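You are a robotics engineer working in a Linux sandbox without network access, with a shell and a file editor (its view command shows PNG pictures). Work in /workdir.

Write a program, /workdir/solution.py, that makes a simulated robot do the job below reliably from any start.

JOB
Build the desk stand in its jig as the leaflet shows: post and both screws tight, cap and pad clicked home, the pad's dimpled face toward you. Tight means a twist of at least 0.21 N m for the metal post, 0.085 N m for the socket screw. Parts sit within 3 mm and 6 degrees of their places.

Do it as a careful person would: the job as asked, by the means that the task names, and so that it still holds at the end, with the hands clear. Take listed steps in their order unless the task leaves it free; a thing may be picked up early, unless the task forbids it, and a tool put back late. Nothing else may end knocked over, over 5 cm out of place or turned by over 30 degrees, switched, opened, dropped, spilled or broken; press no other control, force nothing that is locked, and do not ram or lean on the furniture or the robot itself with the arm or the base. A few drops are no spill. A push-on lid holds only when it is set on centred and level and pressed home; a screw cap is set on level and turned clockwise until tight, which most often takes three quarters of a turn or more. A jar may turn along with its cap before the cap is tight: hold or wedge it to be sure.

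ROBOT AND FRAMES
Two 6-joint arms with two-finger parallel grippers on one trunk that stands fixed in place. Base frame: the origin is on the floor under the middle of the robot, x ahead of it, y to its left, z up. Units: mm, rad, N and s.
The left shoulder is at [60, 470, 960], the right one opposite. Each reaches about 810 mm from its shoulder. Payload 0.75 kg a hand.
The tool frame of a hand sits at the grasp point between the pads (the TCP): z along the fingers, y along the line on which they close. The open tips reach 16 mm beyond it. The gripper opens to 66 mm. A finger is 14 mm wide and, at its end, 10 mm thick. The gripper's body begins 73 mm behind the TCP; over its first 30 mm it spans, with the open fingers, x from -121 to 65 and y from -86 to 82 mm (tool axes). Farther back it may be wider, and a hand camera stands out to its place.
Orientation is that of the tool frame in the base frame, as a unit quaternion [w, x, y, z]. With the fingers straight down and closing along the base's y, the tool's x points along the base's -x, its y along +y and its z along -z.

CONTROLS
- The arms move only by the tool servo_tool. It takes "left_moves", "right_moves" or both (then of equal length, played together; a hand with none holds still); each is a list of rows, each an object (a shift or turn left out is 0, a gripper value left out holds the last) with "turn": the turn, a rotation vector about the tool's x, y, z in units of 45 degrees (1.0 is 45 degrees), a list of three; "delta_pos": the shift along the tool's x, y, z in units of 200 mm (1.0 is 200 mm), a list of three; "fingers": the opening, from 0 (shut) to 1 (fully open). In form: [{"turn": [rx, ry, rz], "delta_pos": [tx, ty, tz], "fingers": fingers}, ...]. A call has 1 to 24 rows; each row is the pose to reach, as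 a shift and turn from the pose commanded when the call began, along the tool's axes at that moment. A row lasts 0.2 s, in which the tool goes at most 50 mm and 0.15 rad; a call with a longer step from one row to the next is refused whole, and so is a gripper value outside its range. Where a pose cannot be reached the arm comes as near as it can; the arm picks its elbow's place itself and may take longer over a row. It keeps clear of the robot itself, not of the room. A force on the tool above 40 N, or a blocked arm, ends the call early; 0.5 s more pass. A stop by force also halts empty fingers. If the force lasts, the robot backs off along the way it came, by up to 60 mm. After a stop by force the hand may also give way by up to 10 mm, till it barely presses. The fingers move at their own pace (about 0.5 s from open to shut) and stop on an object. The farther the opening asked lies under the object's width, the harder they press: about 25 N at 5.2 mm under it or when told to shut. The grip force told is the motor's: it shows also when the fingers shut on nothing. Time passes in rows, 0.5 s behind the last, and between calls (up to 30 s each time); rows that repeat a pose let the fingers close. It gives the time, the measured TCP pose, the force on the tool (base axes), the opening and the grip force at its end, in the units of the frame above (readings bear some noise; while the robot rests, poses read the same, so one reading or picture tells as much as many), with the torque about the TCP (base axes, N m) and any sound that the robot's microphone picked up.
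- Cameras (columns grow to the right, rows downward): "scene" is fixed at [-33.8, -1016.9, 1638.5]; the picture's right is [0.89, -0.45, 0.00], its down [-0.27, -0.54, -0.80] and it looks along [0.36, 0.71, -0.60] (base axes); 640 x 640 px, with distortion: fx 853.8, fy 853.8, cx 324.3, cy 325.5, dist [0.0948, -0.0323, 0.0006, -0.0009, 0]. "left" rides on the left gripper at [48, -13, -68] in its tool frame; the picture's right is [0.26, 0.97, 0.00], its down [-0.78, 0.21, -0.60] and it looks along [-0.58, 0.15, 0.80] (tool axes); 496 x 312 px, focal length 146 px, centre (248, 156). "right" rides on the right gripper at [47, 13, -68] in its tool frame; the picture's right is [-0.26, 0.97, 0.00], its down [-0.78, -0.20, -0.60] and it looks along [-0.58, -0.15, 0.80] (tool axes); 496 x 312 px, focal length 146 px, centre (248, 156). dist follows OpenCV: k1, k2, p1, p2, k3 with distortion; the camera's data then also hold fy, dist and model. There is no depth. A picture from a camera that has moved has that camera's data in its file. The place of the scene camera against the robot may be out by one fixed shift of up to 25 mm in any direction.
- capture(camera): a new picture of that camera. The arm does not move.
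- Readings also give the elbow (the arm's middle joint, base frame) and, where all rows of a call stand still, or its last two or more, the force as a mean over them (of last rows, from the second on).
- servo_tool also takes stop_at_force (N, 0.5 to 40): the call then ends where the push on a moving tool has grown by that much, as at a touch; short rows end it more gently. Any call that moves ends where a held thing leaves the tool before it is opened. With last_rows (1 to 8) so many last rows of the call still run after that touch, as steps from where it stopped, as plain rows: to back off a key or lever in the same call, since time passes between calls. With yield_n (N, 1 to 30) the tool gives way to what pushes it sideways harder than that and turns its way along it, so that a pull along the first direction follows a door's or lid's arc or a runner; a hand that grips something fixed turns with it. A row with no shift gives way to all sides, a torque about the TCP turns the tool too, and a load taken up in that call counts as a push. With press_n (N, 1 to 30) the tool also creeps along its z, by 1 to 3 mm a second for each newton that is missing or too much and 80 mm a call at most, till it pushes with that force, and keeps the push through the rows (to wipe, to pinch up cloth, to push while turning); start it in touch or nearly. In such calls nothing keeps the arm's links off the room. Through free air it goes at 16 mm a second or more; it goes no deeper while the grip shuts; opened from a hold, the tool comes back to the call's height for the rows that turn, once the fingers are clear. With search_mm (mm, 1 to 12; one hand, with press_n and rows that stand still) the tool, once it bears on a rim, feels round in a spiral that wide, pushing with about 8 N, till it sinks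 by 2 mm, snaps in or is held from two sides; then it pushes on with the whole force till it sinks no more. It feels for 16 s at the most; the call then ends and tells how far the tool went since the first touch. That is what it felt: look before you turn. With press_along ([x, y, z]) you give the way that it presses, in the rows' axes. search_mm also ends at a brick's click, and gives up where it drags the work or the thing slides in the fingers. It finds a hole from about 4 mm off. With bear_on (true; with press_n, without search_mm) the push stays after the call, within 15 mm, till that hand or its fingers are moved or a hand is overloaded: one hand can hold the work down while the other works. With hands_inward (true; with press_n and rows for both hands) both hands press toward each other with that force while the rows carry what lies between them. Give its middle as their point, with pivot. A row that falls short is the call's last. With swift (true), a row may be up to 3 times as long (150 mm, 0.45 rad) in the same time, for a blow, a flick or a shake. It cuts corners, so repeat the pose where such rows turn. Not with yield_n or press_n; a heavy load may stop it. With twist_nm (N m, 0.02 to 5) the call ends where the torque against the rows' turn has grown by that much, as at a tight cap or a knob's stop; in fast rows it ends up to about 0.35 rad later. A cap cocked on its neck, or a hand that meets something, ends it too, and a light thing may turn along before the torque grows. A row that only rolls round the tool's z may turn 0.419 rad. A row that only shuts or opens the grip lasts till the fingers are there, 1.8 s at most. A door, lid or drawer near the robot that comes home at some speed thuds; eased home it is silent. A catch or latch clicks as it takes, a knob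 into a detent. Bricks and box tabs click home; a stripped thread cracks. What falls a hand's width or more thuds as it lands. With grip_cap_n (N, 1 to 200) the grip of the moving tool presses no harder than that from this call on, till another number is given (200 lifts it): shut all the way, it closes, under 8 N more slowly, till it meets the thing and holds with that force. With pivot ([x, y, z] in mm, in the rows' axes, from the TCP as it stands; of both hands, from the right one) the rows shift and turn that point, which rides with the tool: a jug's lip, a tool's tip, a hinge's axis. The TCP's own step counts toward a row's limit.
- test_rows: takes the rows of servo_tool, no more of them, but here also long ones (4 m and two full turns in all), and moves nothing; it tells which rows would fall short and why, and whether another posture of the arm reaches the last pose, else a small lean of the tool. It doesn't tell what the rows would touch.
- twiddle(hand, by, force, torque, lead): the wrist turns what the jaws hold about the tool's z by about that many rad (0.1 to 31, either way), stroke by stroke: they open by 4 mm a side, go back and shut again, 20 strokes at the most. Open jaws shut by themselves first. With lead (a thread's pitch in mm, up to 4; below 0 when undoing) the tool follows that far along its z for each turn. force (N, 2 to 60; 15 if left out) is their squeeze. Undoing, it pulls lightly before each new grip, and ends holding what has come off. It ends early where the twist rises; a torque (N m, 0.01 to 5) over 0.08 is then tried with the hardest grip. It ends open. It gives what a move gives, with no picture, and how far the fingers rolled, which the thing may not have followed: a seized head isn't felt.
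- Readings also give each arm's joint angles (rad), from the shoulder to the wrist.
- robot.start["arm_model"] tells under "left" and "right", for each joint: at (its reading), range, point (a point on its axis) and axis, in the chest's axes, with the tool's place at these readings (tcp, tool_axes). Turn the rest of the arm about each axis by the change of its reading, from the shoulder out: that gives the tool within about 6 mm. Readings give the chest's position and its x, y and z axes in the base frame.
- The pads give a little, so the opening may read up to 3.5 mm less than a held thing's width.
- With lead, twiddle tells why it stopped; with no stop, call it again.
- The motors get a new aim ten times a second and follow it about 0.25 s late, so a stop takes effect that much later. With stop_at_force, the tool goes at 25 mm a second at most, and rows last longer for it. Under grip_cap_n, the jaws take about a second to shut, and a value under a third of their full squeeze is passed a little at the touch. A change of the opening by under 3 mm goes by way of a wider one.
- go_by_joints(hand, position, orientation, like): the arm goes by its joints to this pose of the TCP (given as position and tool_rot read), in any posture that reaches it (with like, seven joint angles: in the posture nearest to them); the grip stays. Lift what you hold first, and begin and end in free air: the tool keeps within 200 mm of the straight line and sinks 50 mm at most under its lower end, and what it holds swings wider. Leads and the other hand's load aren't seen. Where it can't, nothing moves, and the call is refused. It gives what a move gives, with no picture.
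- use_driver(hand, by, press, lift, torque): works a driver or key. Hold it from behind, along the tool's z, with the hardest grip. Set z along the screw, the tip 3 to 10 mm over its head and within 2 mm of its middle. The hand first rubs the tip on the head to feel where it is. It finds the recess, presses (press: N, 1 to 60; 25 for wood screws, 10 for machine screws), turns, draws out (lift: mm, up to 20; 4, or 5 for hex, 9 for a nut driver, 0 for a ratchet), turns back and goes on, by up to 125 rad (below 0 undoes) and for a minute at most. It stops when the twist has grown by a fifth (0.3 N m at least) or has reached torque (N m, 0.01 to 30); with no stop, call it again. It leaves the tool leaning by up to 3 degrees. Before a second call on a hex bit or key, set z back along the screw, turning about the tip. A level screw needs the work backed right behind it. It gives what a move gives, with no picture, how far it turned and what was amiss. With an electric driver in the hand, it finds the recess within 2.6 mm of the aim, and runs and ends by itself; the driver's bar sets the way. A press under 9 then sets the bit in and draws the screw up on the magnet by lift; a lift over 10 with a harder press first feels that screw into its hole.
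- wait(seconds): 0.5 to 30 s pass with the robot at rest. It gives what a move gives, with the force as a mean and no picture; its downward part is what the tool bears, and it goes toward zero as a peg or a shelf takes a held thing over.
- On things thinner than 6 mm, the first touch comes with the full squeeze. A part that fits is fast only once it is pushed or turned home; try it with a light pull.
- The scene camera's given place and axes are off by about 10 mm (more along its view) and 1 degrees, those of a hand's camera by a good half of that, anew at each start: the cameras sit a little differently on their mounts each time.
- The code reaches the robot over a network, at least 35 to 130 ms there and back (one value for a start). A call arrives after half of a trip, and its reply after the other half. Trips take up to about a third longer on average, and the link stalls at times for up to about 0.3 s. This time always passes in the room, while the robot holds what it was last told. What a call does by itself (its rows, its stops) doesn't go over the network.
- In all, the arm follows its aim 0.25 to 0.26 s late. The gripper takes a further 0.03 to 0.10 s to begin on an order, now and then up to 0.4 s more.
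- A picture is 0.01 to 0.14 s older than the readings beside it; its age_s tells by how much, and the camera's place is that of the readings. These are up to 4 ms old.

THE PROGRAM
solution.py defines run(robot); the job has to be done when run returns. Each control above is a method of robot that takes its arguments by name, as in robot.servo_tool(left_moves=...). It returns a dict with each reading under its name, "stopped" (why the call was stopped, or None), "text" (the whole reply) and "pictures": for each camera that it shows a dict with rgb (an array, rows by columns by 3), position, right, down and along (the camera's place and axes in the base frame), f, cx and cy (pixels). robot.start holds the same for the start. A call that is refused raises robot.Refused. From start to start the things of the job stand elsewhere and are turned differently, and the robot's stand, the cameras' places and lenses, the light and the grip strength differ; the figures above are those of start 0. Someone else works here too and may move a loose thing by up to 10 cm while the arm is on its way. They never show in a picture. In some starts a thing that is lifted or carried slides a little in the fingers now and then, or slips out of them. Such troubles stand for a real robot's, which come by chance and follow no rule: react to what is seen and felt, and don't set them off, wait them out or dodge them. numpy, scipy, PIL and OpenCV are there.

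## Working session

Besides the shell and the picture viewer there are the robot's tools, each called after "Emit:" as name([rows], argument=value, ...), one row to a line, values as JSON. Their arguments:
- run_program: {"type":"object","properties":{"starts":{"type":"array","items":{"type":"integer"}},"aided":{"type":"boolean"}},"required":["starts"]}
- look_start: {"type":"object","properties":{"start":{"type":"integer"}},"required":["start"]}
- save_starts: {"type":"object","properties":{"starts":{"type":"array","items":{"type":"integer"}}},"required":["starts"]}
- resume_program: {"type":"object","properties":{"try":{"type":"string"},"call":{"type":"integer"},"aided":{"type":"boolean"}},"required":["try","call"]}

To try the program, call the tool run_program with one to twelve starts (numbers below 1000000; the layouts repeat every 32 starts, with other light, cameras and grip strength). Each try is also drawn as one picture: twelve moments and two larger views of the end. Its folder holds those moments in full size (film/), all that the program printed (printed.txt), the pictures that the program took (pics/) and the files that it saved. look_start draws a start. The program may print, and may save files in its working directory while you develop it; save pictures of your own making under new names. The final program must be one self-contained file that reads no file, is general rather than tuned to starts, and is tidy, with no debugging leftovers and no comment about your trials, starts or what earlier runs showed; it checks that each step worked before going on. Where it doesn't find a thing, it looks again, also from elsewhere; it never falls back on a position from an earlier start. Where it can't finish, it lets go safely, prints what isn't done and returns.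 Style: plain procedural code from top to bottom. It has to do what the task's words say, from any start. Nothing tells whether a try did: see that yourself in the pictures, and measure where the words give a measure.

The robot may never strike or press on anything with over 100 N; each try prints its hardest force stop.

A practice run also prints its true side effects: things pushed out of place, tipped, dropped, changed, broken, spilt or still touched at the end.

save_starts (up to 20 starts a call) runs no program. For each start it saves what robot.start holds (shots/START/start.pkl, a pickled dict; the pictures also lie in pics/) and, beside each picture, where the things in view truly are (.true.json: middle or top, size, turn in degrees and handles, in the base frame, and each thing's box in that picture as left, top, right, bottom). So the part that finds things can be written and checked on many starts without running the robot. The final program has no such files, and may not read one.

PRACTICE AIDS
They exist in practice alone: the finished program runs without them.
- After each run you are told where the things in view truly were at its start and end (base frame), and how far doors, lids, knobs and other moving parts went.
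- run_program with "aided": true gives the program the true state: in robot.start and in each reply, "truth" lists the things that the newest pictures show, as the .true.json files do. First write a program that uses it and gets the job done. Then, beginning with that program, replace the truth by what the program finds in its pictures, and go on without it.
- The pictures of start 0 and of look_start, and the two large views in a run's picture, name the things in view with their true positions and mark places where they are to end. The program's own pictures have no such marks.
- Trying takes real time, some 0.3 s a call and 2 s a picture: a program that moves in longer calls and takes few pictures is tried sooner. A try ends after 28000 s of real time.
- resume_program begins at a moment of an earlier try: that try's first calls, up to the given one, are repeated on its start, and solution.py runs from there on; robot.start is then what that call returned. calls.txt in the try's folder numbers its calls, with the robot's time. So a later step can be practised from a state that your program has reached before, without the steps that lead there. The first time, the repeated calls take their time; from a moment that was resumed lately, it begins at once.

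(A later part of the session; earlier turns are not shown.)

```bash
cd /workdir && cat src/p5_finding*; cat tracer.py; cat sol_full.py; cat ed.py
```

```text
# ---------------------------------------------------------------- finding

CELL, SURE = 2., .36
GROUNDS = TABLE + np.array([0, 6, 8])
BENCH = (230, 810, -590, 430)
# Where the hands look from: x, y, heading and tilt in degrees.
STATIONS = {
    'right': [(340, -430, 0, 0), (340, -240, -20, 0), (340, -120, 30, 0), (340, 0, 0, 0), (440, -10, 35, 15), (440, -130, -10, 15),
              (520, -130, 20, 30), (440, -280, 20, 15), (540, -280, -15, 30), (640, -350, -25, 18), (650, -480, 25, 18),
              (550, -450, 0, 30), (440, -450, -20, 15)],
    'left': [(340, 340, 0, 0), (340, 190, 20, 0), (340, 60, -30, 0), (340, -30, 0, 0), (440, 0, -35, 15), (520, 50, -20, 30),
             (440, 130, 10, 15), (540, 180, 15, 30), (550, 330, 0, 30), (440, 320, -10, 15)]}
ANY_WAY = np.arange(0, 360, 7.5) * DEG
ACROSS = np.arange(-130, -49, 2.) * DEG
# How the tones (mat, dark, unlike all round it, and a constant) speak for a thing: on its top and round its foot.
TONES = dict.fromkeys(('foot', 'dome', 'sleeve', 'collar', 'cap', 'holder', 'pad'), ((0, 1, 0, 0), (0, -1, 0, 0)))
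TONES.update(dict.fromkeys(FIXTURES, ((-1, -1, 0, 1), (1, 0, 0, -1))))
TONES.update(dict.fromkeys(('post', 'weight', 'nylon', 'cup'), ((-1, -1, 0, 1), (0, -1, 0, 0))))
TONES.update(arm=((-1, 0, 0, 1), (1, 0, 0, -1)), screw=((0, 0, 3, 0), (0, -1, -1, 0)))


def recall(view):
    """Sets the arm's readings back to those of an earlier view and gives the camera's pose."""
    set_joints(view['hand'], view['joints'])
    return locate_camera(view['hand'])[0]


def tones_of(view):
    """For each pixel: how much it is mat, dark, and a small spot unlike its surroundings."""
    colour = cv2.GaussianBlur(view['rgb'].astype(np.float32), (0, 0), .6)
    green = (colour[..., 1] - colour[..., 0]) / (colour[..., 1] + 15)
    mat = view['free'] & (green > .25) & (colour[..., 1] > 70)
    mat_green, mat_light = (np.median(green[mat]), np.median(colour[mat, 1])) if mat.sum() > 300 else (.5, 160)
    dark = np.clip((.8 - colour[..., 1] / mat_light) / .25, 0, 1)
    usual = cv2.medianBlur(view['rgb'], 21)
    mat = np.clip(2 * green / mat_green - .6, 0, 1) * (1 - dark)
    odd = (np.clip(4 * abs(colour - usual).max(2) / (usual[..., 1] + mat_light / 4), 0, 1) * (1 - mat)).astype(np.float32)
    ends = [np.round(10 * np.array([np.cos(a), np.sin(a)])).astype(int) for a in np.arange(0, 180, 11.25) * DEG]
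    strokes = [cv2.line(np.zeros((21, 21), np.uint8), (10 - end).tolist(), (10 + end).tolist(), 1) for end in ends]
    spot = odd - np.max([cv2.morphologyEx(odd, cv2.MORPH_OPEN, stroke) for stroke in strokes], axis=0)
    return np.dstack([mat, dark, spot * (usual[..., 1] > .6 * mat_light), view['free']]).astype(np.float32)


def unexplained(view):
    """What a view shows beyond the known things: tones, with the plates passing for mat, and the rays through both ends of each edge."""
    camera, tones, shown = recall(view), tones_of(view), np.ones(view['free'].shape, np.uint8)

    def paint(image, name, solid, value):
        ahead = apply(invert(camera) @ pose_of(name), outline_of([solid]))
        if (ahead[:, 2] > 15).any():
            cv2.fillConvexPoly(image, cv2.convexHull(project(view, ahead[ahead[:, 2] > 15]).round().astype(np.int32)), value)
        return image

    for name in FIXTURES if 'rack' in things else ():
        tones[..., 0] = paint(tones[..., 0].copy(), name, SHAPES[name][0], 1)
    for name in things:
        for solid in SHAPES[kind_of(name)][name in FIXTURES:]:
            paint(shown, name, solid, 0)
    shown = cv2.erode(shown, np.ones((3, 3)))
    tones[..., 3] *= shown
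    rows, columns = np.nonzero(view['edges'].any(2) * shown)
    double = view['edges'][rows, columns] @ [1, 1j]
    pixels = np.array([np.c_[columns - k * np.sin(np.angle(double) / 2), rows + k * np.cos(np.angle(double) / 2)] for k in (0, 1)])
    rays = np.dstack([(pixels - view['centre']) / view['f'], np.ones(pixels.shape[:2])]) @ camera[:3, :3].T
    return dict(view, camera=camera, tones=(255 * tones.clip(0, 1)).astype(np.uint8), strengths=abs(double),
                slopes=rays[..., :2] @ [1, 1j] / np.maximum(-rays[..., 2], .05))


def plan_views(views, box, blur):
    views = [unexplained(view) for view in views]
    return functools.cache(lambda height: plan_view(views, height, box, blur))


def plan_view(views, height, box, blur):
    """The views' edges, as doubled angles, and their tones, laid on a level plane and averaged."""
    xs, ys = np.arange(box[0], box[1], CELL), np.arange(box[2], box[3], CELL)
    grid = np.dstack([*np.meshgrid(xs, ys, indexing='ij'), np.full((len(xs), len(ys)), height)]).astype(np.float32)
    edges, tones, cover = 0, 0, 1e-3
    for view in views:
        camera = view['camera']
        drop = np.float32(camera[2, 3] - height)
        start, end = camera[:2, 3] @ [1, 1j] + drop * view['slopes']
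        i, j = ((start.real - box[0]) / CELL).round().astype(int), ((start.imag - box[2]) / CELL).round().astype(int)
        on = (i >= 0) & (i < len(xs)) & (j >= 0) & (j < len(ys))
        marks = (view['strengths'] * (end - start) ** 2 / (abs(end - start) * CELL + 1e-9))[on]
        laid = np.dstack([np.bincount((i * len(ys) + j)[on], part, grid.size // 3).reshape(grid.shape[:2])
                          for part in (marks.real, marks.imag)]).astype(np.float32)
        ahead = apply(invert(camera).astype(np.float32), grid)
        shown = cv2.remap(view['tones'], *project(view, ahead).astype(np.float32).transpose(2, 0, 1), cv2.INTER_LINEAR) / np.float32(255)
        weight = shown[..., 3:] * np.clip(drop / np.linalg.norm(ahead, axis=2, keepdims=True), 0, 1) ** 4
        edges, tones, cover = edges + weight * widened(laid, blur / CELL), tones + weight * shown[..., :3], cover + weight
    return np.dstack([edges / (cover + .1), tones / (cover + [0, 0, .15])]).astype(np.float16)


@functools.cache
def template(kind, lying):
    """What a kind of thing shows in plan views: level edges with their weights, points on its top, points round its foot."""
    solids, radius, lie = SHAPES[kind], BALL[kind][1], LYING[kind] if lying else np.eye(4)
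    points, ways = edge_points(solids, apply(invert(lie), FREE * UP), max(2., radius / 9))
    eyes = apply(invert(lie), np.array([(150 * np.cos(a), 150 * np.sin(a), 300) for a in np.arange(6) * 60 * DEG]))
    weights = np.mean([~hidden(solids, points, eye, -.15) for eye in eyes], axis=0) ** 2
    points, ways = apply(lie, points), ways @ lie[:3, :3].T
    keep = (weights > .1) & (abs(ways[:, 2]) < .5)
    span, heights = np.linspace(-radius - 7, radius + 7, 41), np.arange(.5, top_of(kind, lie))
    floor = np.c_[np.repeat(span, 41), np.tile(span, 41), np.zeros(41 * 41)] + middle_of(kind, lie) * [1, 1, 0]
    away = np.array([clearance(solids, apply(invert(lie), floor + height * UP)) for height in heights])
    tops = (floor + np.outer(((away < 0) * heights[:, None]).max(0) + .5, UP))[away.min(0) < -min(1, heights[-1] / 4)]
    around = floor[(away.min(0) > 3) & (away.min(0) < 5 + radius / 12)]
    return (points[keep], ways[keep] @ [1, 1j, 0], weights[keep] / weights[keep].sum(),
            tops[::len(tops) // 25 + 1], around[::len(around) // 25 + 1])


def sightings(kind, plans, box, yaws, base=TABLE, count=4, lying=False):
    """The free places in a box where a kind of thing fits the plan views best: (merit, pose)."""
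    points, ways, weights, tops, around = template(kind, lying)
    border, shape = int(2 * BALL[kind][1] / CELL) + 8, plans(TABLE).shape[:2]

    @functools.cache
    def padded(height, layer):
        plan = plans(height).astype(np.float32)
        image = plan[..., layer] if layer < 2 else plan[..., 2:] @ np.float32(TONES[kind][layer - 2][:3]) + TONES[kind][layer - 2][3]
        return np.pad(image, border)

    def add(merit, points, yaw, layer, shares):
        cells = (points @ rot_z(yaw).T / CELL).round().astype(int) + border
        for (i, j, _), height, share in zip(cells, np.round((base + points[:, 2]) / 3) * 3, np.broadcast_to(shares, len(points))):
            cv2.scaleAdd(padded(height, layer)[i:i + shape[0], j:j + shape[1]], share, merit, merit)

    best, best_yaw = np.full(shape, -1, np.float32), np.zeros(shape)
    for yaw in yaws:
        merit = np.zeros(shape, np.float32)
        double = weights * (ways * np.exp(1j * yaw)) ** 2
        add(merit, points, yaw, 0, double.real)
        add(merit, points, yaw, 1, double.imag)
        add(merit, tops, yaw, 2, .3 / len(tops))
        add(merit, around, yaw, 3, .3 / len(around))
        best_yaw[merit > best] = yaw
        best = np.maximum(best, merit)
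    best[cv2.blur(mat_in(plans), (border, border)) < .15] = -1
    found = []
    for _ in range(80):
        i, j = np.unravel_index(best.argmax(), shape)
        pose = at(box[0] + i * CELL, box[2] + j * CELL, base, best_yaw[i, j]) @ (LYING[kind] if lying else np.eye(4))
        if ground(middle_of(kind, pose)) == base and has_room(kind, pose):
            found.append((best[i, j], pose))
        cv2.circle(best, (int(j), int(i)), 7, -1, -1)
        if len(found) == count:
            break
    return found


def mat_in(plans):
    return plans(TABLE)[..., 2].astype(np.float32)


def ground(point):
    """The height of the table or of the plate that lies at a point."""
    for name in FIXTURES:
        plate = SHAPES[name][0]
        if name in things and clearance([plate], apply(invert(pose_of(name)), point) * [1, 1, 0]) < 1.5:
            return TABLE + plate[4]
    return TABLE


def grounded(name, pose):
    """The pose in which a part rests on the ground at its place."""
    pose = levelled(name, pose)
    return raised(pose, ground(middle_of(name, pose)) - apply(pose, OUTLINE[kind_of(name)])[:, 2].min())


def has_room(name, pose):
    """Whether a thing at a pose stays clear of all other known things; a part may lie over a plate."""
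    points = np.vstack([apply(pose, OUTLINE[kind_of(name)]), middle_of(name, pose)])
    points[:, 2] = np.maximum(points[:, 2], TABLE + (2.5 if name in FIXTURES else 9.5))
    return room_round(points, [name]).min() > -2


def refine(views, names, least=.3):
    for view in views:
        recall(view)
        for name in names:
            track(view, name, least)


def find_jig(views):
    box, found = (230, 620, -400, 220), []
    for view in views:
        if view['middling']:
            found += [(*best, recall(view)) for best in sightings('jig', plan_views([view], box, 5), box, ACROSS[::2], count=1)]
    _, pose, camera = max(found, key=lambda best: best[0])
    put('jig', None, pose, spread(20, .1, .1, 5))
    refine(sorted(views, key=lambda view: np.linalg.norm(recall(view)[:2, 3] - camera[:2, 3])), ['jig'], .35)


def find_fixtures(plans):
    find_leaflet(mat_in(plans))
    for name in FIXTURES[1:]:
        put(name, None, sightings(name, plans, BENCH, ACROSS, count=1)[0][1], spread(4, .1, .1, 2))


def find_leaflet(mat):
    cells, found = np.dstack(np.mgrid[-125:126, -125:126, :1][..., 0]) * CELL, []
    for yaw in np.arange(-105, -74) * DEG:
        local = cells @ rot_z(yaw)
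        away = clearance([block(0, 50, -1, 1, 420, 100)], local)
        inside, rim = away < 0, (away > 0) & (away < 12) & (local[..., 1] < 30)
        merit = cv2.filter2D(mat, -1, rim / rim.sum() - inside / inside.sum())
        i, j = np.unravel_index(merit.argmax(), merit.shape)
        found.append((merit[i, j], at(BENCH[0] + i * CELL, BENCH[2] + j * CELL, TABLE, yaw)))
    state['leaflet'] = max(found, key=lambda best: best[0])[1]


def backing(name, pose, views, doubt=(2.5, 5)):
    """How well the nearest views bear out a part at a pose, give or take a doubt."""
    supports = []
    for view in sorted(views, key=lambda view: np.linalg.norm(recall(view)[:3, 3] - pose[:3, 3])):
        found = match(view, recall(view), name, pose, shift_doubt(name, pose, *doubt))
        supports += [found['support']] if found else []
        if len(supports) == 4:
            break
    return sum(supports) / max(len(supports), min(len(views), 2))


def likely_poses(name, views, plans, box, fallen=False):
    """The places where the views show a loose part, from the best on: (merit, pose)."""
    kind = kind_of(name)
    things.pop(name, None)
    counts = (12, 12, 10) if kind == 'screw' else (4, 2, 2) if fallen else (5,)
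    found = [(merit + 1.5 * backing(name, pose, views), pose) for lying in {False, fallen and kind in LYING}
             for base, count in zip(GROUNDS, counts)
             for merit, pose in sightings(kind, plans, box, [0] if kind in ROUND and not lying else ANY_WAY, base, count, lying)]
    ranked = []
    for merit, pose in sorted(found, key=lambda best: -best[0]):
        if all(apart(name, pose, name, other) > 12 for _, other in ranked):
            ranked.append((merit, pose))
    return ranked


def apart(name, pose, other, other_pose):
    return np.linalg.norm((middle_of(name, pose) - middle_of(other, other_pose))[:2])


def share_out(names, views, plans):
    """Gives parts that look alike the places that fit them best in all."""
    def worth(choice):
        pairs = itertools.combinations([(name, pose) for name, (_, pose) in zip(names, choice)], 2)
        return sum(merit for merit, _ in choice) - sum(apart(*a, *b) < 38 for a, b in pairs) * FREE

    choices = itertools.product(*[likely_poses(name, views, plans, BENCH) for name in names])
    for name, (_, pose) in zip(names, max(choices, key=worth, default=())):
        put_loose(name, pose)


def tour(hand, stations, heights):
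    """Takes a view from each station, at the first of some heights that is free."""
    park(OTHER[hand])
    views = []
    for x, y, heading, tilt in stations:
        poses = [within_reach(hand, tool_pose((x, y, height), heading * DEG, tilt * DEG), 584) for height in heights]
        for T in [T for T in poses if can_be_at(hand, T)][:1]:
            travel(hand, T, gap=OPENING)
            views.append(dict(snapshot(hand), middling=x < 400 and abs(y) < 130))
            track_all(views[-1], None)
    return views


def can_be_at(hand, T):
    return joints_allow(hand, T) and arm_room(hand, [T], OPENING)[0] > 8


def peek(point, aside):
    """Takes a hand to a close look at a point, from aside by an angle. Gives that view in a list, or no view."""
    choices = []
    for hand, turn, tilt, back in itertools.product(HANDS, np.arange(-120, 121, 30) * DEG, np.arange(0, 49, 12) * DEG, (25, 50, 80, 120)):
        out = point - SHOULDER[hand]
        cost = back / 25 + (tilt / .5) ** 2 + ((turn - aside) / .5) ** 2 + np.linalg.norm(out) / 100
        choices.append((cost, hand, tool_pose(point, np.arctan2(out[1], out[0]) + turn, tilt) @ at(z=-back)))
    for cost, hand, T in sorted(choices, key=lambda choice: choice[0]):
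        if can_be_at(hand, T) and room_round(np.linspace(apply(T, MOUNT[hand][:3, 3]), point, 20)[:-4]).min() > 0:
            park(OTHER[hand])
            travel(hand, T, gap=OPENING)
            view = snapshot(hand)
            track_all(view, None)
            return [view]
    return []


def lies_like(name, pose):
    """A pose, and for a part that can fall over the ways it may stand or lie at that place."""
    if kind_of(name) not in LYING:
        return [pose]
    middle = middle_of(name, pose)
    place = at(*middle[:2], ground(middle))
    return [pose, place] + [place @ at(yaw=yaw) @ LYING[kind_of(name)] for yaw in ANY_WAY[::4]]


def seen_close(name, guesses, height=.1):
    """Looks closely from two sides at a place where a part may be in one of some poses. Keeps the pose that the views bear out."""
    point = np.r_[middle_of(name, guesses[0])[:2], max(top_of(name, pose) for pose in guesses)]
    views = peek(point, -.6) + peek(point, .6)
    if views:
        pose = max(guesses, key=lambda pose: backing(name, pose, views, (4, 10, height)))
        low = abs(grounded(name, pose) - pose)[2, 3] < 9 and height < 1
        put_loose(name, pose, 3 if low else height)
        refine(views, [name])
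        if low:
            put_loose(name, grounded(name, pose_of(name)))
            refine(views, [name])
        if backing(name, pose_of(name), views, (1, 2, height)) < SURE or low and not has_room(name, pose_of(name)):
            del things[name]
    take_reply(state['reply'])
    return name in things


def survey():
    """Looks over the bench with both hands and finds everything on it. The screws are so small that they need a close look."""
    things.clear()
    places = find_things([view for hand in HANDS for view in tour(hand, STATIONS[hand], [975])])[:10]
    take_reply(state['reply'])
    empty = []
    for name in SCREWS:
        while places and not seen_close(name, lies_like(name, places[0])):
            empty.append(places.pop(0))
        del places[:1]
    state['lost'].update(zip([name for name in SCREWS if name not in things], empty))


def find_things(views):
    """Places the fixtures and the larger parts. Gives the likely places of the screws."""
    find_jig(views)
    find_fixtures(plan_views(views, BENCH, 2.5))
    refine(views, FIXTURES, .35)
    put('pad', 'rack', at(z=9), spread(1.5, .3, 1, 1.5))
    for k, number in enumerate('12'):
        put('weight' + number, 'tray', at(-47.5 + 95 * k, 0, 16), spread(.6, .2, .1, 0))
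        put('nylon' + number, 'board', at(BOARD_POSTS[k], 0, 16), spread(.4, .2, .1, 0))
        put('cup' + number, 'board', at(BOARD_POSTS[k + 2], 0, 16), spread(.5, .2, .1, 0))
    plans = plan_views(views, BENCH, 2)
    for names in (('dome', 'foot'), ('sleeve', 'post', 'collar', 'cap'), ('arm', 'holder')):
        share_out(names, views, plans)
    refine(views, list(things))
    plans = plan_views(views, BENCH, 1.6)
    state['mat'] = mat_in(plans)
    return [pose for _, pose in likely_poses(SCREWS[0], views, plans, BENCH)]

"""dev only: tracing and checkpoints"""
import os,pickle,cv2,numpy as np,main as M,hooks,dbg,sys,time
from main import *
np.set_printoptions(suppress=True,precision=2,linewidth=220)
VERB={'out':False}
LOG={}
CAP={'end':1e9,'all':2900,'part':520,'troubles':4}
class Enough(BaseException): pass
def n(): return state['robot'].n
def log(*a,end='\n'):
    if 'f' not in LOG: LOG['f']=open('trace.txt','w')
    print(*a,end=end,file=LOG['f'],flush=True)
    if VERB['out']: print(*a,end=end)
def note(*a): log(f"[{n()}]",*a)
def say(*a): print(f"[{n()}]",*a,flush=True); note('##',*a) if not VERB['out'] else None
def f1(v): return '('+' '.join('%.1f'%x for x in v)+')'
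last={}
T0=time.time()
def where(hand):
    x=held_by(hand)
    return f1(above_seat(x)) if x in SEATS and SEATS[x][0] in state['built']+['jig'] and np.linalg.norm(above_seat(x)[:2])<20 else ''
def true(name):
    c=[(P,t) for k,P,t in dbg.true_poses(state['robot'].truth or []) if k==kind_of(name)]
    if not c or name not in things: return ''
    E=pose_of(name); P,t=min(c,key=lambda c:np.linalg.norm(c[0][:3,3]-E[:3,3]))
    return 'est%s err%s tilt %d%s'%(E[:3,3].round().astype(int),f1(E[:3,3]-P[:3,3]),t,'' if kind_of(name) in ROUND else ' yaw %.0f/%.0f'%(yaw_of(E)/DEG,yaw_of(P)/DEG))
def wrap_fn(name):
    def deco(f):
        g=getattr(M,name); setattr(M,name,lambda *a,**k: f(g,*a,**k))
    return deco
@wrap_fn('snapshot')
def _(g,hand):
    last['view']=g(hand); return last['view']
@wrap_fn('track')
def _(g,view,name,least=.25):
    r=g(view,name,least)
    if r and least<1: last.setdefault('sup',{})[name]=r['support']
    if r and least>1: last.setdefault('try',[]).append(r['support'])
    return r
@wrap_fn('track_all')
def _(g,view,name):
    last['sup']={}; s=g(view,name); hand=view['hand']
    t=' '.join(f"{a}:{b:.2f}" for a,b in last['sup'].items() if a==name or b<.25); last['s']=s
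    x=held_by(hand)
    if x: T=things[x]['pose']; t+=f" in{f1(T[:3,3])} lean{f1(pose_of(x)[:2,2]/DEG)} {where(hand)}"
    tr=last.pop('try',[])
    if len(tr)==2 and tr[1]>=tr[0]+.05: note('SLID %.2f>%.2f'%tuple(tr),t,true(name))
    else: note('  look',hand[0],t)
    return s
@wrap_fn('order')
def _(g,control,**k):
    if state['reply']['time']>CAP['end']: raise Enough('time')
    try: r=g(control,**k)
    except BaseException as e:
        note('order',control,repr(e)[:150],state['reply'].get('heard')); raise
    if r['stopped'] or r.get('heard'):
        h=k.get('hand') or ('left' if 'left_moves' in k else 'right')
        note(control,(r['stopped'] or '')[:70],r.get('heard') or '','F',r[h+'_force'],'gap',r[h+'_finger_gap'],where(h))
    return r
@wrap_fn('settle')
def _(g,hand,goal,spot,*a,**k):
    n0=n(); r=g(hand,goal,spot,*a,**k)
    if not VERB['out']: note('  settle',(n()-n0)//3,f1(-miss_of(hand,goal,spot)),'trim',f1(state['trim'][hand]),'stretch %.0f'%stretch(hand,goal))
    return r
@wrap_fn('sink')
def _(g,hand,d):
    r=g(hand,d); log('s%.0f:%.1f'%(d,r),end=' '); return r
@wrap_fn('wiggle')
def _(g,hand,a,b):
    w=where(hand); r=g(hand,a,b); note(w,'wiggle %.1f: %.1f'%(a,r),where(hand)); return r
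@wrap_fn('line_up')
def _(g,name,hand,shift):
    w=where(hand); g(name,hand,shift); note(w,'lined',where(hand))
@wrap_fn('glide')
def _(g,hand,*a):
    g(hand,*a); note('glide',where(hand))
@wrap_fn('wind_up')
def _(g,hand,torque):
    last['tw']=[]; r=g(hand,torque); note('wind_up %.3f'%torque,r,' '.join('%.2f'%x for x in last.pop('tw'))); return r
@wrap_fn('twist_on')
def _(g,*a):
    r=g(*a); last.get('tw',[]).append(r); return r
def tru(*keys): return [(t['name'][:3],[int(c) for c in t['centre']],t['tilt'],int(t['yaw'])) for t in state['robot'].truth or [] if t['name'][:5] in keys and t['centre'][2]>800]
@wrap_fn('roll_to')
def _(g,hand,aim,roll,pace):
    q=roll_of(hand); z=pose_of(hand)[:3,3]; F=state['reply'][hand+'_gripper_force']; r=g(hand,aim,roll,pace)
    if roll>q: note('stroke %.2f gap %.1f F %.0f d%s z %.1f M %.2f'%(roll_of(hand)-q,gap_of(hand),F,f1(pose_of(hand)[:3,3]-z),z[2]-16.5,twist_on(hand)),tru('socke','arm c','metal'))
    return r
@wrap_fn('plan_carry')
def _(g,name,*a):
    way=g(name,*a); state['width']=way['width']; spot=way['spot']
    note('PLAN',name,way['hand'],'cost %.1f'%way['cost'],'tilt',round(np.arccos(-way['grip'][2,2])/DEG),'w',way['width'],'LYING'*is_lying(pose_of(name)),'' if spot is None else 'relay %s%s'%(spot[:2,3].round(),' lying'*is_lying(spot))); return way
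@wrap_fn('backing')
def _(g,name,pose,views,*a):
    r=g(name,pose,views,*a)
    if 'bk' in last: last['bk'].append(r)
    return r
@wrap_fn('seen_close')
def _(g,name,guesses,*a):
    last['bk']=[]; r=g(name,guesses,*a); note('seen_close',name,r,guesses[0][:3,3].round(),' '.join('%.0f'%(100*x) for x in last.pop('bk')),'LYING'*(r and is_lying(pose_of(name))),true(name)); shot('close_'+name); return r
@wrap_fn('shows_seated')
def _(g,name,*a):
    r=g(name,*a); note('shows_seated',name,r,'%.2f lie%s'%(last['s'],f1(to_twist(invert(seat_of(name))@pose_of(name))/[1,1,1,DEG,DEG,DEG])),true(name)); shot('seated_'+name); return r
@wrap_fn('pin')
def _(g,name,spot,base,*a):
    w=where(things[name]['on']) if things[name]['on'] in HANDS else ''
    g(name,spot,base,*a)
    if base[:3]=='cup' and w: note('touch',w,where(things[name]['on']))
@wrap_fn('feed')
def _(g,hand):
    g(hand); note('feed',where(hand))
@wrap_fn('grasp')
def _(g,name,way):
    state['width']=way['width']; g(name,way); note('grasp',name,way['hand'],'gap',gap_of(way['hand']),'F',state['reply'][way['hand']+'_gripper_force'])
@wrap_fn('approach')
def _(g,name,way):
    r=g(name,way); note('approach',name,r,'%.2f'%last['s'],true(name)); return r
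for fn in ('pick','bring','set_down','let_go','tighten','enter','lower','press_home','find_again','centre'):
    def f(g,name,*a,fn=fn):
        r=g(name,*a); h=[x for x in HANDS if held_by(x)]
        note(fn,name,'' if r is None else r,(where(h[0])+' gap %.1f'%gap_of(h[0])) if h else '',true(name))
        if fn in('bring','set_down','pick'): shot(fn+'_'+name)
        if fn=='bring': state['way']=a[0]; save(name+'_hover')
        return r
    wrap_fn(fn)(f)
@wrap_fn('persist')
def _(g,step,*a):
    CAP['end']=min(CAP['all'],state['reply']['time']+CAP['part']*(1.5 if a and a[0] in THREADS else 1))
    if step is M.secure and M.clicks_due()<=0: return
    r=g(step,*a); save(a[0] if a else step.__name__+(state['built'][-1] if step is M.secure else '')); return r
def save(tag):
    pickle.dump(({k:v for k,v in state.items() if k!='robot'},dict(things),n()),open(f'ck_{tag}.pkl','wb')); note('CK',tag,'%.0f %.0f'%(state['reply']['time'],time.time()-T0))
def restore(robot,path):
    s,t,k=pickle.load(open(path,'rb')); state.clear(); state.update(lost={},done=[],dropped=None); state.update(s); things.clear(); things.update(t)
    state['robot']=hooks.Recorder(robot,k) if not isinstance(robot,hooks.Replay) else robot
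def shot(tag,crop=(130,0,370,190)):
    if 'view' in last and not os.environ.get('NOSHOT'): cv2.imwrite(f'o_{n():04d}_{tag}.jpg',dbg.overlay(last['view'],crop=crop,S=3)[...,::-1])
_print=print
def _p(*a,**k):
    note('!!',*a); _print(f'[{n()}]',*a,**k); CAP['troubles']-=1
    if CAP['troubles']<=0: raise Enough('troubles')
def guard(f,*a):
    try: f(*a)
    except Enough as e: note('!! ENOUGH',e); _print('enough',e,n(),len(state['done']))
M.print=_p
import sys,os; os.environ['OPENBLAS_NUM_THREADS']='1'; sys.path.insert(0,'/workdir')
import main as M, hooks
import tracer as tr
def run(robot):
    tr.guard(M.run,hooks.Recorder(robot))
def sub(f,a,b,n=1):
    s=open(f).read(); assert a in s,(f,a); open(f,'w').write(s.replace(a,b,n))
def cut(f,a,b,new):
    s=open(f).read(); i=s.index(a); j=s.index(b,i) if b else len(s); open(f,'w').write(s[:i]+new+s[j:])
g,k,v,m,f,h,j=['src/p%d_%s.py'%(i+1,n) for i,n in enumerate('geometry filter sight motion finding handling job'.split())]
```

```bash
cd /workdir && cat hv.py t25.py t23.py hooks.py sol_short.py; grep -l "no grip" runs/042_*/printed.txt; grep -h "" runs/042_start{25,26,31}/printed.txt | cut -c1-160 | head -40
```

```text
"""dev only: state and picture at a part's hover checkpoint"""
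import os; os.environ['OPENBLAS_NUM_THREADS']='1'
import main as M, hooks, dbg, pickle, glob, cv2, copy, functools
from main import *
@functools.lru_cache(1)
def log_of(run): return [(n,k,r) for n,name,k,r in hooks.read_log(run) if name=='capture']
def hover(path):
    s,t,n=pickle.load(open(path,'rb')); state.clear(); things.clear(); state.update(s); things.update(t)
    m,k,r=[c for c in log_of(os.path.dirname(path)) if c[0]<=n][-1]
    v=view_from(k['camera'],hooks.with_rgb('',m,r)['pictures'][k['camera']])
    return v,r.get('truth') or []
from hv import *
out=[]
for path in sorted(glob.glob('runs/042_start*/ck_nylon?_hover.pkl')):
    v,T=hover(path); name=held_by(v['hand']); P0=pose_of(name); tool=pose_of(v['hand'])
    t=min((t for t in T if 'nylon' in t['name']),key=lambda t:np.linalg.norm(t['centre']-P0[:3,3]))
    def lean(P): 
        n=P[:3,2]; y=tool[:3,1]; x=np.cross(y,UP); return np.array([n@x,n@y])/DEG
    cam=locate_camera(v['hand'])[0]; pinch=invert(things[name]['pose'])@frame(p=PINCH); pinch[:3,3]=(0,0,1)
    A=adjoint(pinch); cov=A@np.diag(np.array([1.5,.5,1.5,8*DEG,8*DEG,.01])**2)@A.T
    a=match(v,cam,name,P0,cov*1e-3); f=match(v,cam,name,P0,cov); P=P0@from_twist(f['fit'])
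    f2=match(v,cam,name,P,cov); P2=P@from_twist(f2['fit'])
    print(path[14:26],'tooltilt %2.0f'%(np.arccos(-tool[2,2])/DEG),'true',t['tilt'],'est',lean(P0).round(),'%.2f'%a['support'],'fit',lean(P).round(),'%.2f'%f['support'],lean(P2).round(),'%.2f'%f2['support'],'shift',(P2-P0)[:3,3].round(1),'true dz %.1f'%(t['centre'][2]-1-P0[2,3]))
    c=project(v,apply(invert(cam),P0[:3,3])).astype(int); things[name]['pose']=invert(tool)@P2
    out.append(dbg.overlay(v,[name],S=4,crop=(c[0]-32,c[1]-32,c[0]+32,c[1]+32)))
out+=[0*out[0]]*(-len(out)%6); cv2.imwrite('v/a.png',np.vstack([np.hstack(out[i:i+6]) for i in range(0,len(out),6)])[...,::-1])
import pickle,time,numpy as np,main as M
from main import *
for s,k in ((13,1),(16,4),(12,5),(19,1),(21,1),(17,2),(20,2),(14,1),(18,1)):
    s,n,r,pose,st,th,views=pickle.load(open(f'/tmp/close_{s}.pkl','rb'))[k]
    state.clear(); state.update(st); things.clear(); things.update(th); state['mat']=pickle.load(open(f'runs/040_start{s}/ck_survey.pkl','rb'))[0]['mat']
    t=time.time()
    try:
        w=plan_carry('screw1'); T=grip_pose('screw1',w)
        print(s,n,w['hand'],'cost %.1f w %.1f tilt %.0f'%(w['cost'],w['width'],np.arccos(-T[2,2])/DEG),w['spot'][:2,3].round(),'lying'*is_lying(w['spot']),'room',grip_room('screw1',w['hand'],[T],w['width']+18,25).round(1),'%.0fs'%(time.time()-t))
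    except RuntimeError as e: print(s,n,e,'%.0fs'%(time.time()-t))
"""dev only: records calls, replays them offline"""
import pickle, os, json, cv2, numpy as np
from PIL import Image
class Refused(Exception): pass
class Recorder:
    def __init__(s,robot,first=0):
        s.robot=robot; s.start=robot.start; s.Refused=robot.Refused; s.n=first; s.file=open('log.pkl','wb'); s.truth=robot.start.get('truth')
        s.dump('start',{},robot.start)
    def dump(s,name,k,r):
        if r is not None:
            r=dict(r)
            if r.get('pictures') and name!='start': r['pictures']={c:dict(p,rgb=None,png=cv2.imencode('.png',p['rgb'],[cv2.IMWRITE_PNG_COMPRESSION,1])[1]) for c,p in r['pictures'].items()}
        pickle.dump((s.n,name,k,r),s.file); s.file.flush()
    def __getattr__(s,name):
        def call(**k):
            s.n+=1
            try: r=getattr(s.robot,name)(**k)
            except s.Refused as e:
                s.dump(name,k,{'refused':str(e)}); raise
            if r.get('truth'): s.truth=r['truth']
            s.dump(name,k,r); return r
        return call
def read_log(folder):
    out=[]
    with open(folder+'/log.pkl','rb') as f:
        while True:
            try: out.append(pickle.load(f))
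            except EOFError: return out
def with_rgb(folder,n,r):
    r=dict(r)
    if r.get('pictures'):
        r['pictures']={c:(p if p['rgb'] is not None else dict(p,rgb=cv2.imdecode(p['png'],1))) for c,p in r['pictures'].items()}
    return r
class Diverged(BaseException): pass
class Replay:
    Refused=Refused
    def __init__(s,folder,after=None):
        s.folder=folder; s.log=read_log(folder); s.start=s.log[0][3]; s.i=0; s.n=s.log[0][0]; s.truth=s.start.get('truth')
        if after is not None: s.i=[l[0] for l in s.log].index(after); s.n=after
    def __getattr__(s,name):
        def call(**k):
            s.i+=1
            if s.i>=len(s.log) or s.log[s.i][1]!=name: raise Diverged(s.n)
            s.n,_,_,r=s.log[s.i]
            if 'refused' in r: raise Refused(r['refused'])
            if r.get('truth'): s.truth=r['truth']
            return with_rgb(s.folder,s.n,r)
        return call
import sys,os,resource; os.environ['OPENBLAS_NUM_THREADS']='1'; sys.path.insert(0,'/workdir')
import main as M, hooks, numpy as np
import tracer as tr
from main import state,things,HANDS,DEG
def nylon(name,v):
    M.SQUEEZE['nylon']=(3,6,10)[v%3]; M.GRIPS['nylon'][0]=(0,(-7,-3)[v//3],24,M.ALL_ROUND,0); M.grips_of.cache_clear()
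    spot=M.free_spots(name)[2]
    way=M.cheapest(name,[dict(M.best_way(name,M.efforts(name,M.resting(name)),M.efforts(name,M.raised(s,10))),spot=M.raised(s,7 if v<3 else 3)) for s in M.free_spots(name)])
    M.approach(name,way); M.pick(name,way); a=tr.true(name); g=M.gap_of(way['hand']); F=state['reply'][way['hand']+'_gripper_force']
    M.travel(way['hand'],M.within_reach(way['hand'],M.raised(way['spot'],25)@M.at(yaw=way['turn'])@M.invert(things[name]['pose']))); M.look_at_load(way['hand']); tr.shot('nylon')
    tr.note('NYLON',M.SQUEEZE['nylon'],M.GRIPS['nylon'][0][1],'tilt',round(np.arccos(-way['grip'][2,2])/DEG),'gap',g,'F',F,a,'|',tr.true(name),'%.2f'%tr.last['s'])
    M.set_down(name,way); M.put_loose(name,M.grounded(name,M.pose_of(name))); M.look(way['hand'],name)
def flat(name):
    M.SQUEEZE['nylon']=6
    way=M.cheapest(name,[M.best_way(name,M.efforts(name,M.resting(name)))])
    M.approach(name,way); M.pick(name,way); tr.note('FLAT',tr.true(name),M.gap_of(way['hand'])); M.set_down(name,state['origin'])
def drop(name):
    M.lose(name,False); M.find_again(name)
    way=M.cheapest(name,[M.best_way(name,M.efforts(name,M.resting(name)))]); h=way['hand']
    M.approach(name,way); M.pick(name,way)
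    T=M.pose_of(h); s=-1 if T[2,2]>-.9 else 1
    M.move(h,M.within_reach(h,M.raised(T,-12)@M.frame(M.rot_y(s*.4)))); M.set_gap(h,40); M.lose(name,True); M.open_and_rise(h,40)
def raising(name):
    for _ in range(3):
        M.take(name,aside=True)
        if not M.is_lying(M.pose_of(name)): break
    M.lose(name,False); M.find_again(name); tr.note('RAISED',M.is_lying(M.pose_of(name)),tr.true(name))
def attempt(f,*a):
    tr.CAP['end']=min(state['reply']['time']+330,800)
    try: f(*a)
    except (RuntimeError,state['robot'].Refused) as e:
        tr.note('!! FAIL',f.__name__,e); print(f.__name__,e)
        try: M.back_off()
        except RuntimeError: pass
def run(robot):
    S=int(os.getcwd().split('start')[-1]) if 'start' in os.getcwd() else 0
    def f():
        R=hooks.Recorder(robot); M.begin(R)
        for hand in HANDS: M.seat_camera(M.view_from(hand,robot.start['pictures'][hand]))
        if 'start' in os.getcwd(): M.persist(M.survey)
        else:
            import pickle; s,t=pickle.load(open('/tmp/sv_039_start0.pkl','rb')); state.update(s); things.update(t); state['reply']['time']=0
        tr.note('RSS',resource.getrusage(0).ru_maxrss/1000)
        for k in (0,1): attempt(nylon,'nylon%d'%(k+1),(2*S+k)%6)
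        if S%3==0 and 'nylon2' in things: attempt(flat,'nylon2')
        attempt(drop,'screw1'); attempt(raising,'screw1')
    tr.guard(f)
runs/042_start22/printed.txt
runs/042_start26/printed.txt
[233] Trouble: the weight1 did not go home
[348] Trouble: the weight1 did not go home
[460] Trouble: the weight1 did not go home
enough time 534 1
[510] Trouble: no grip reaches the sleeve
[510] Trouble: no grip reaches the sleeve
[510] Trouble: no grip reaches the sleeve
[510] Trouble: no grip reaches the sleeve
enough troubles 510 5
[898] Trouble: the nylon2 is not to be seen
enough time 1006 11
```

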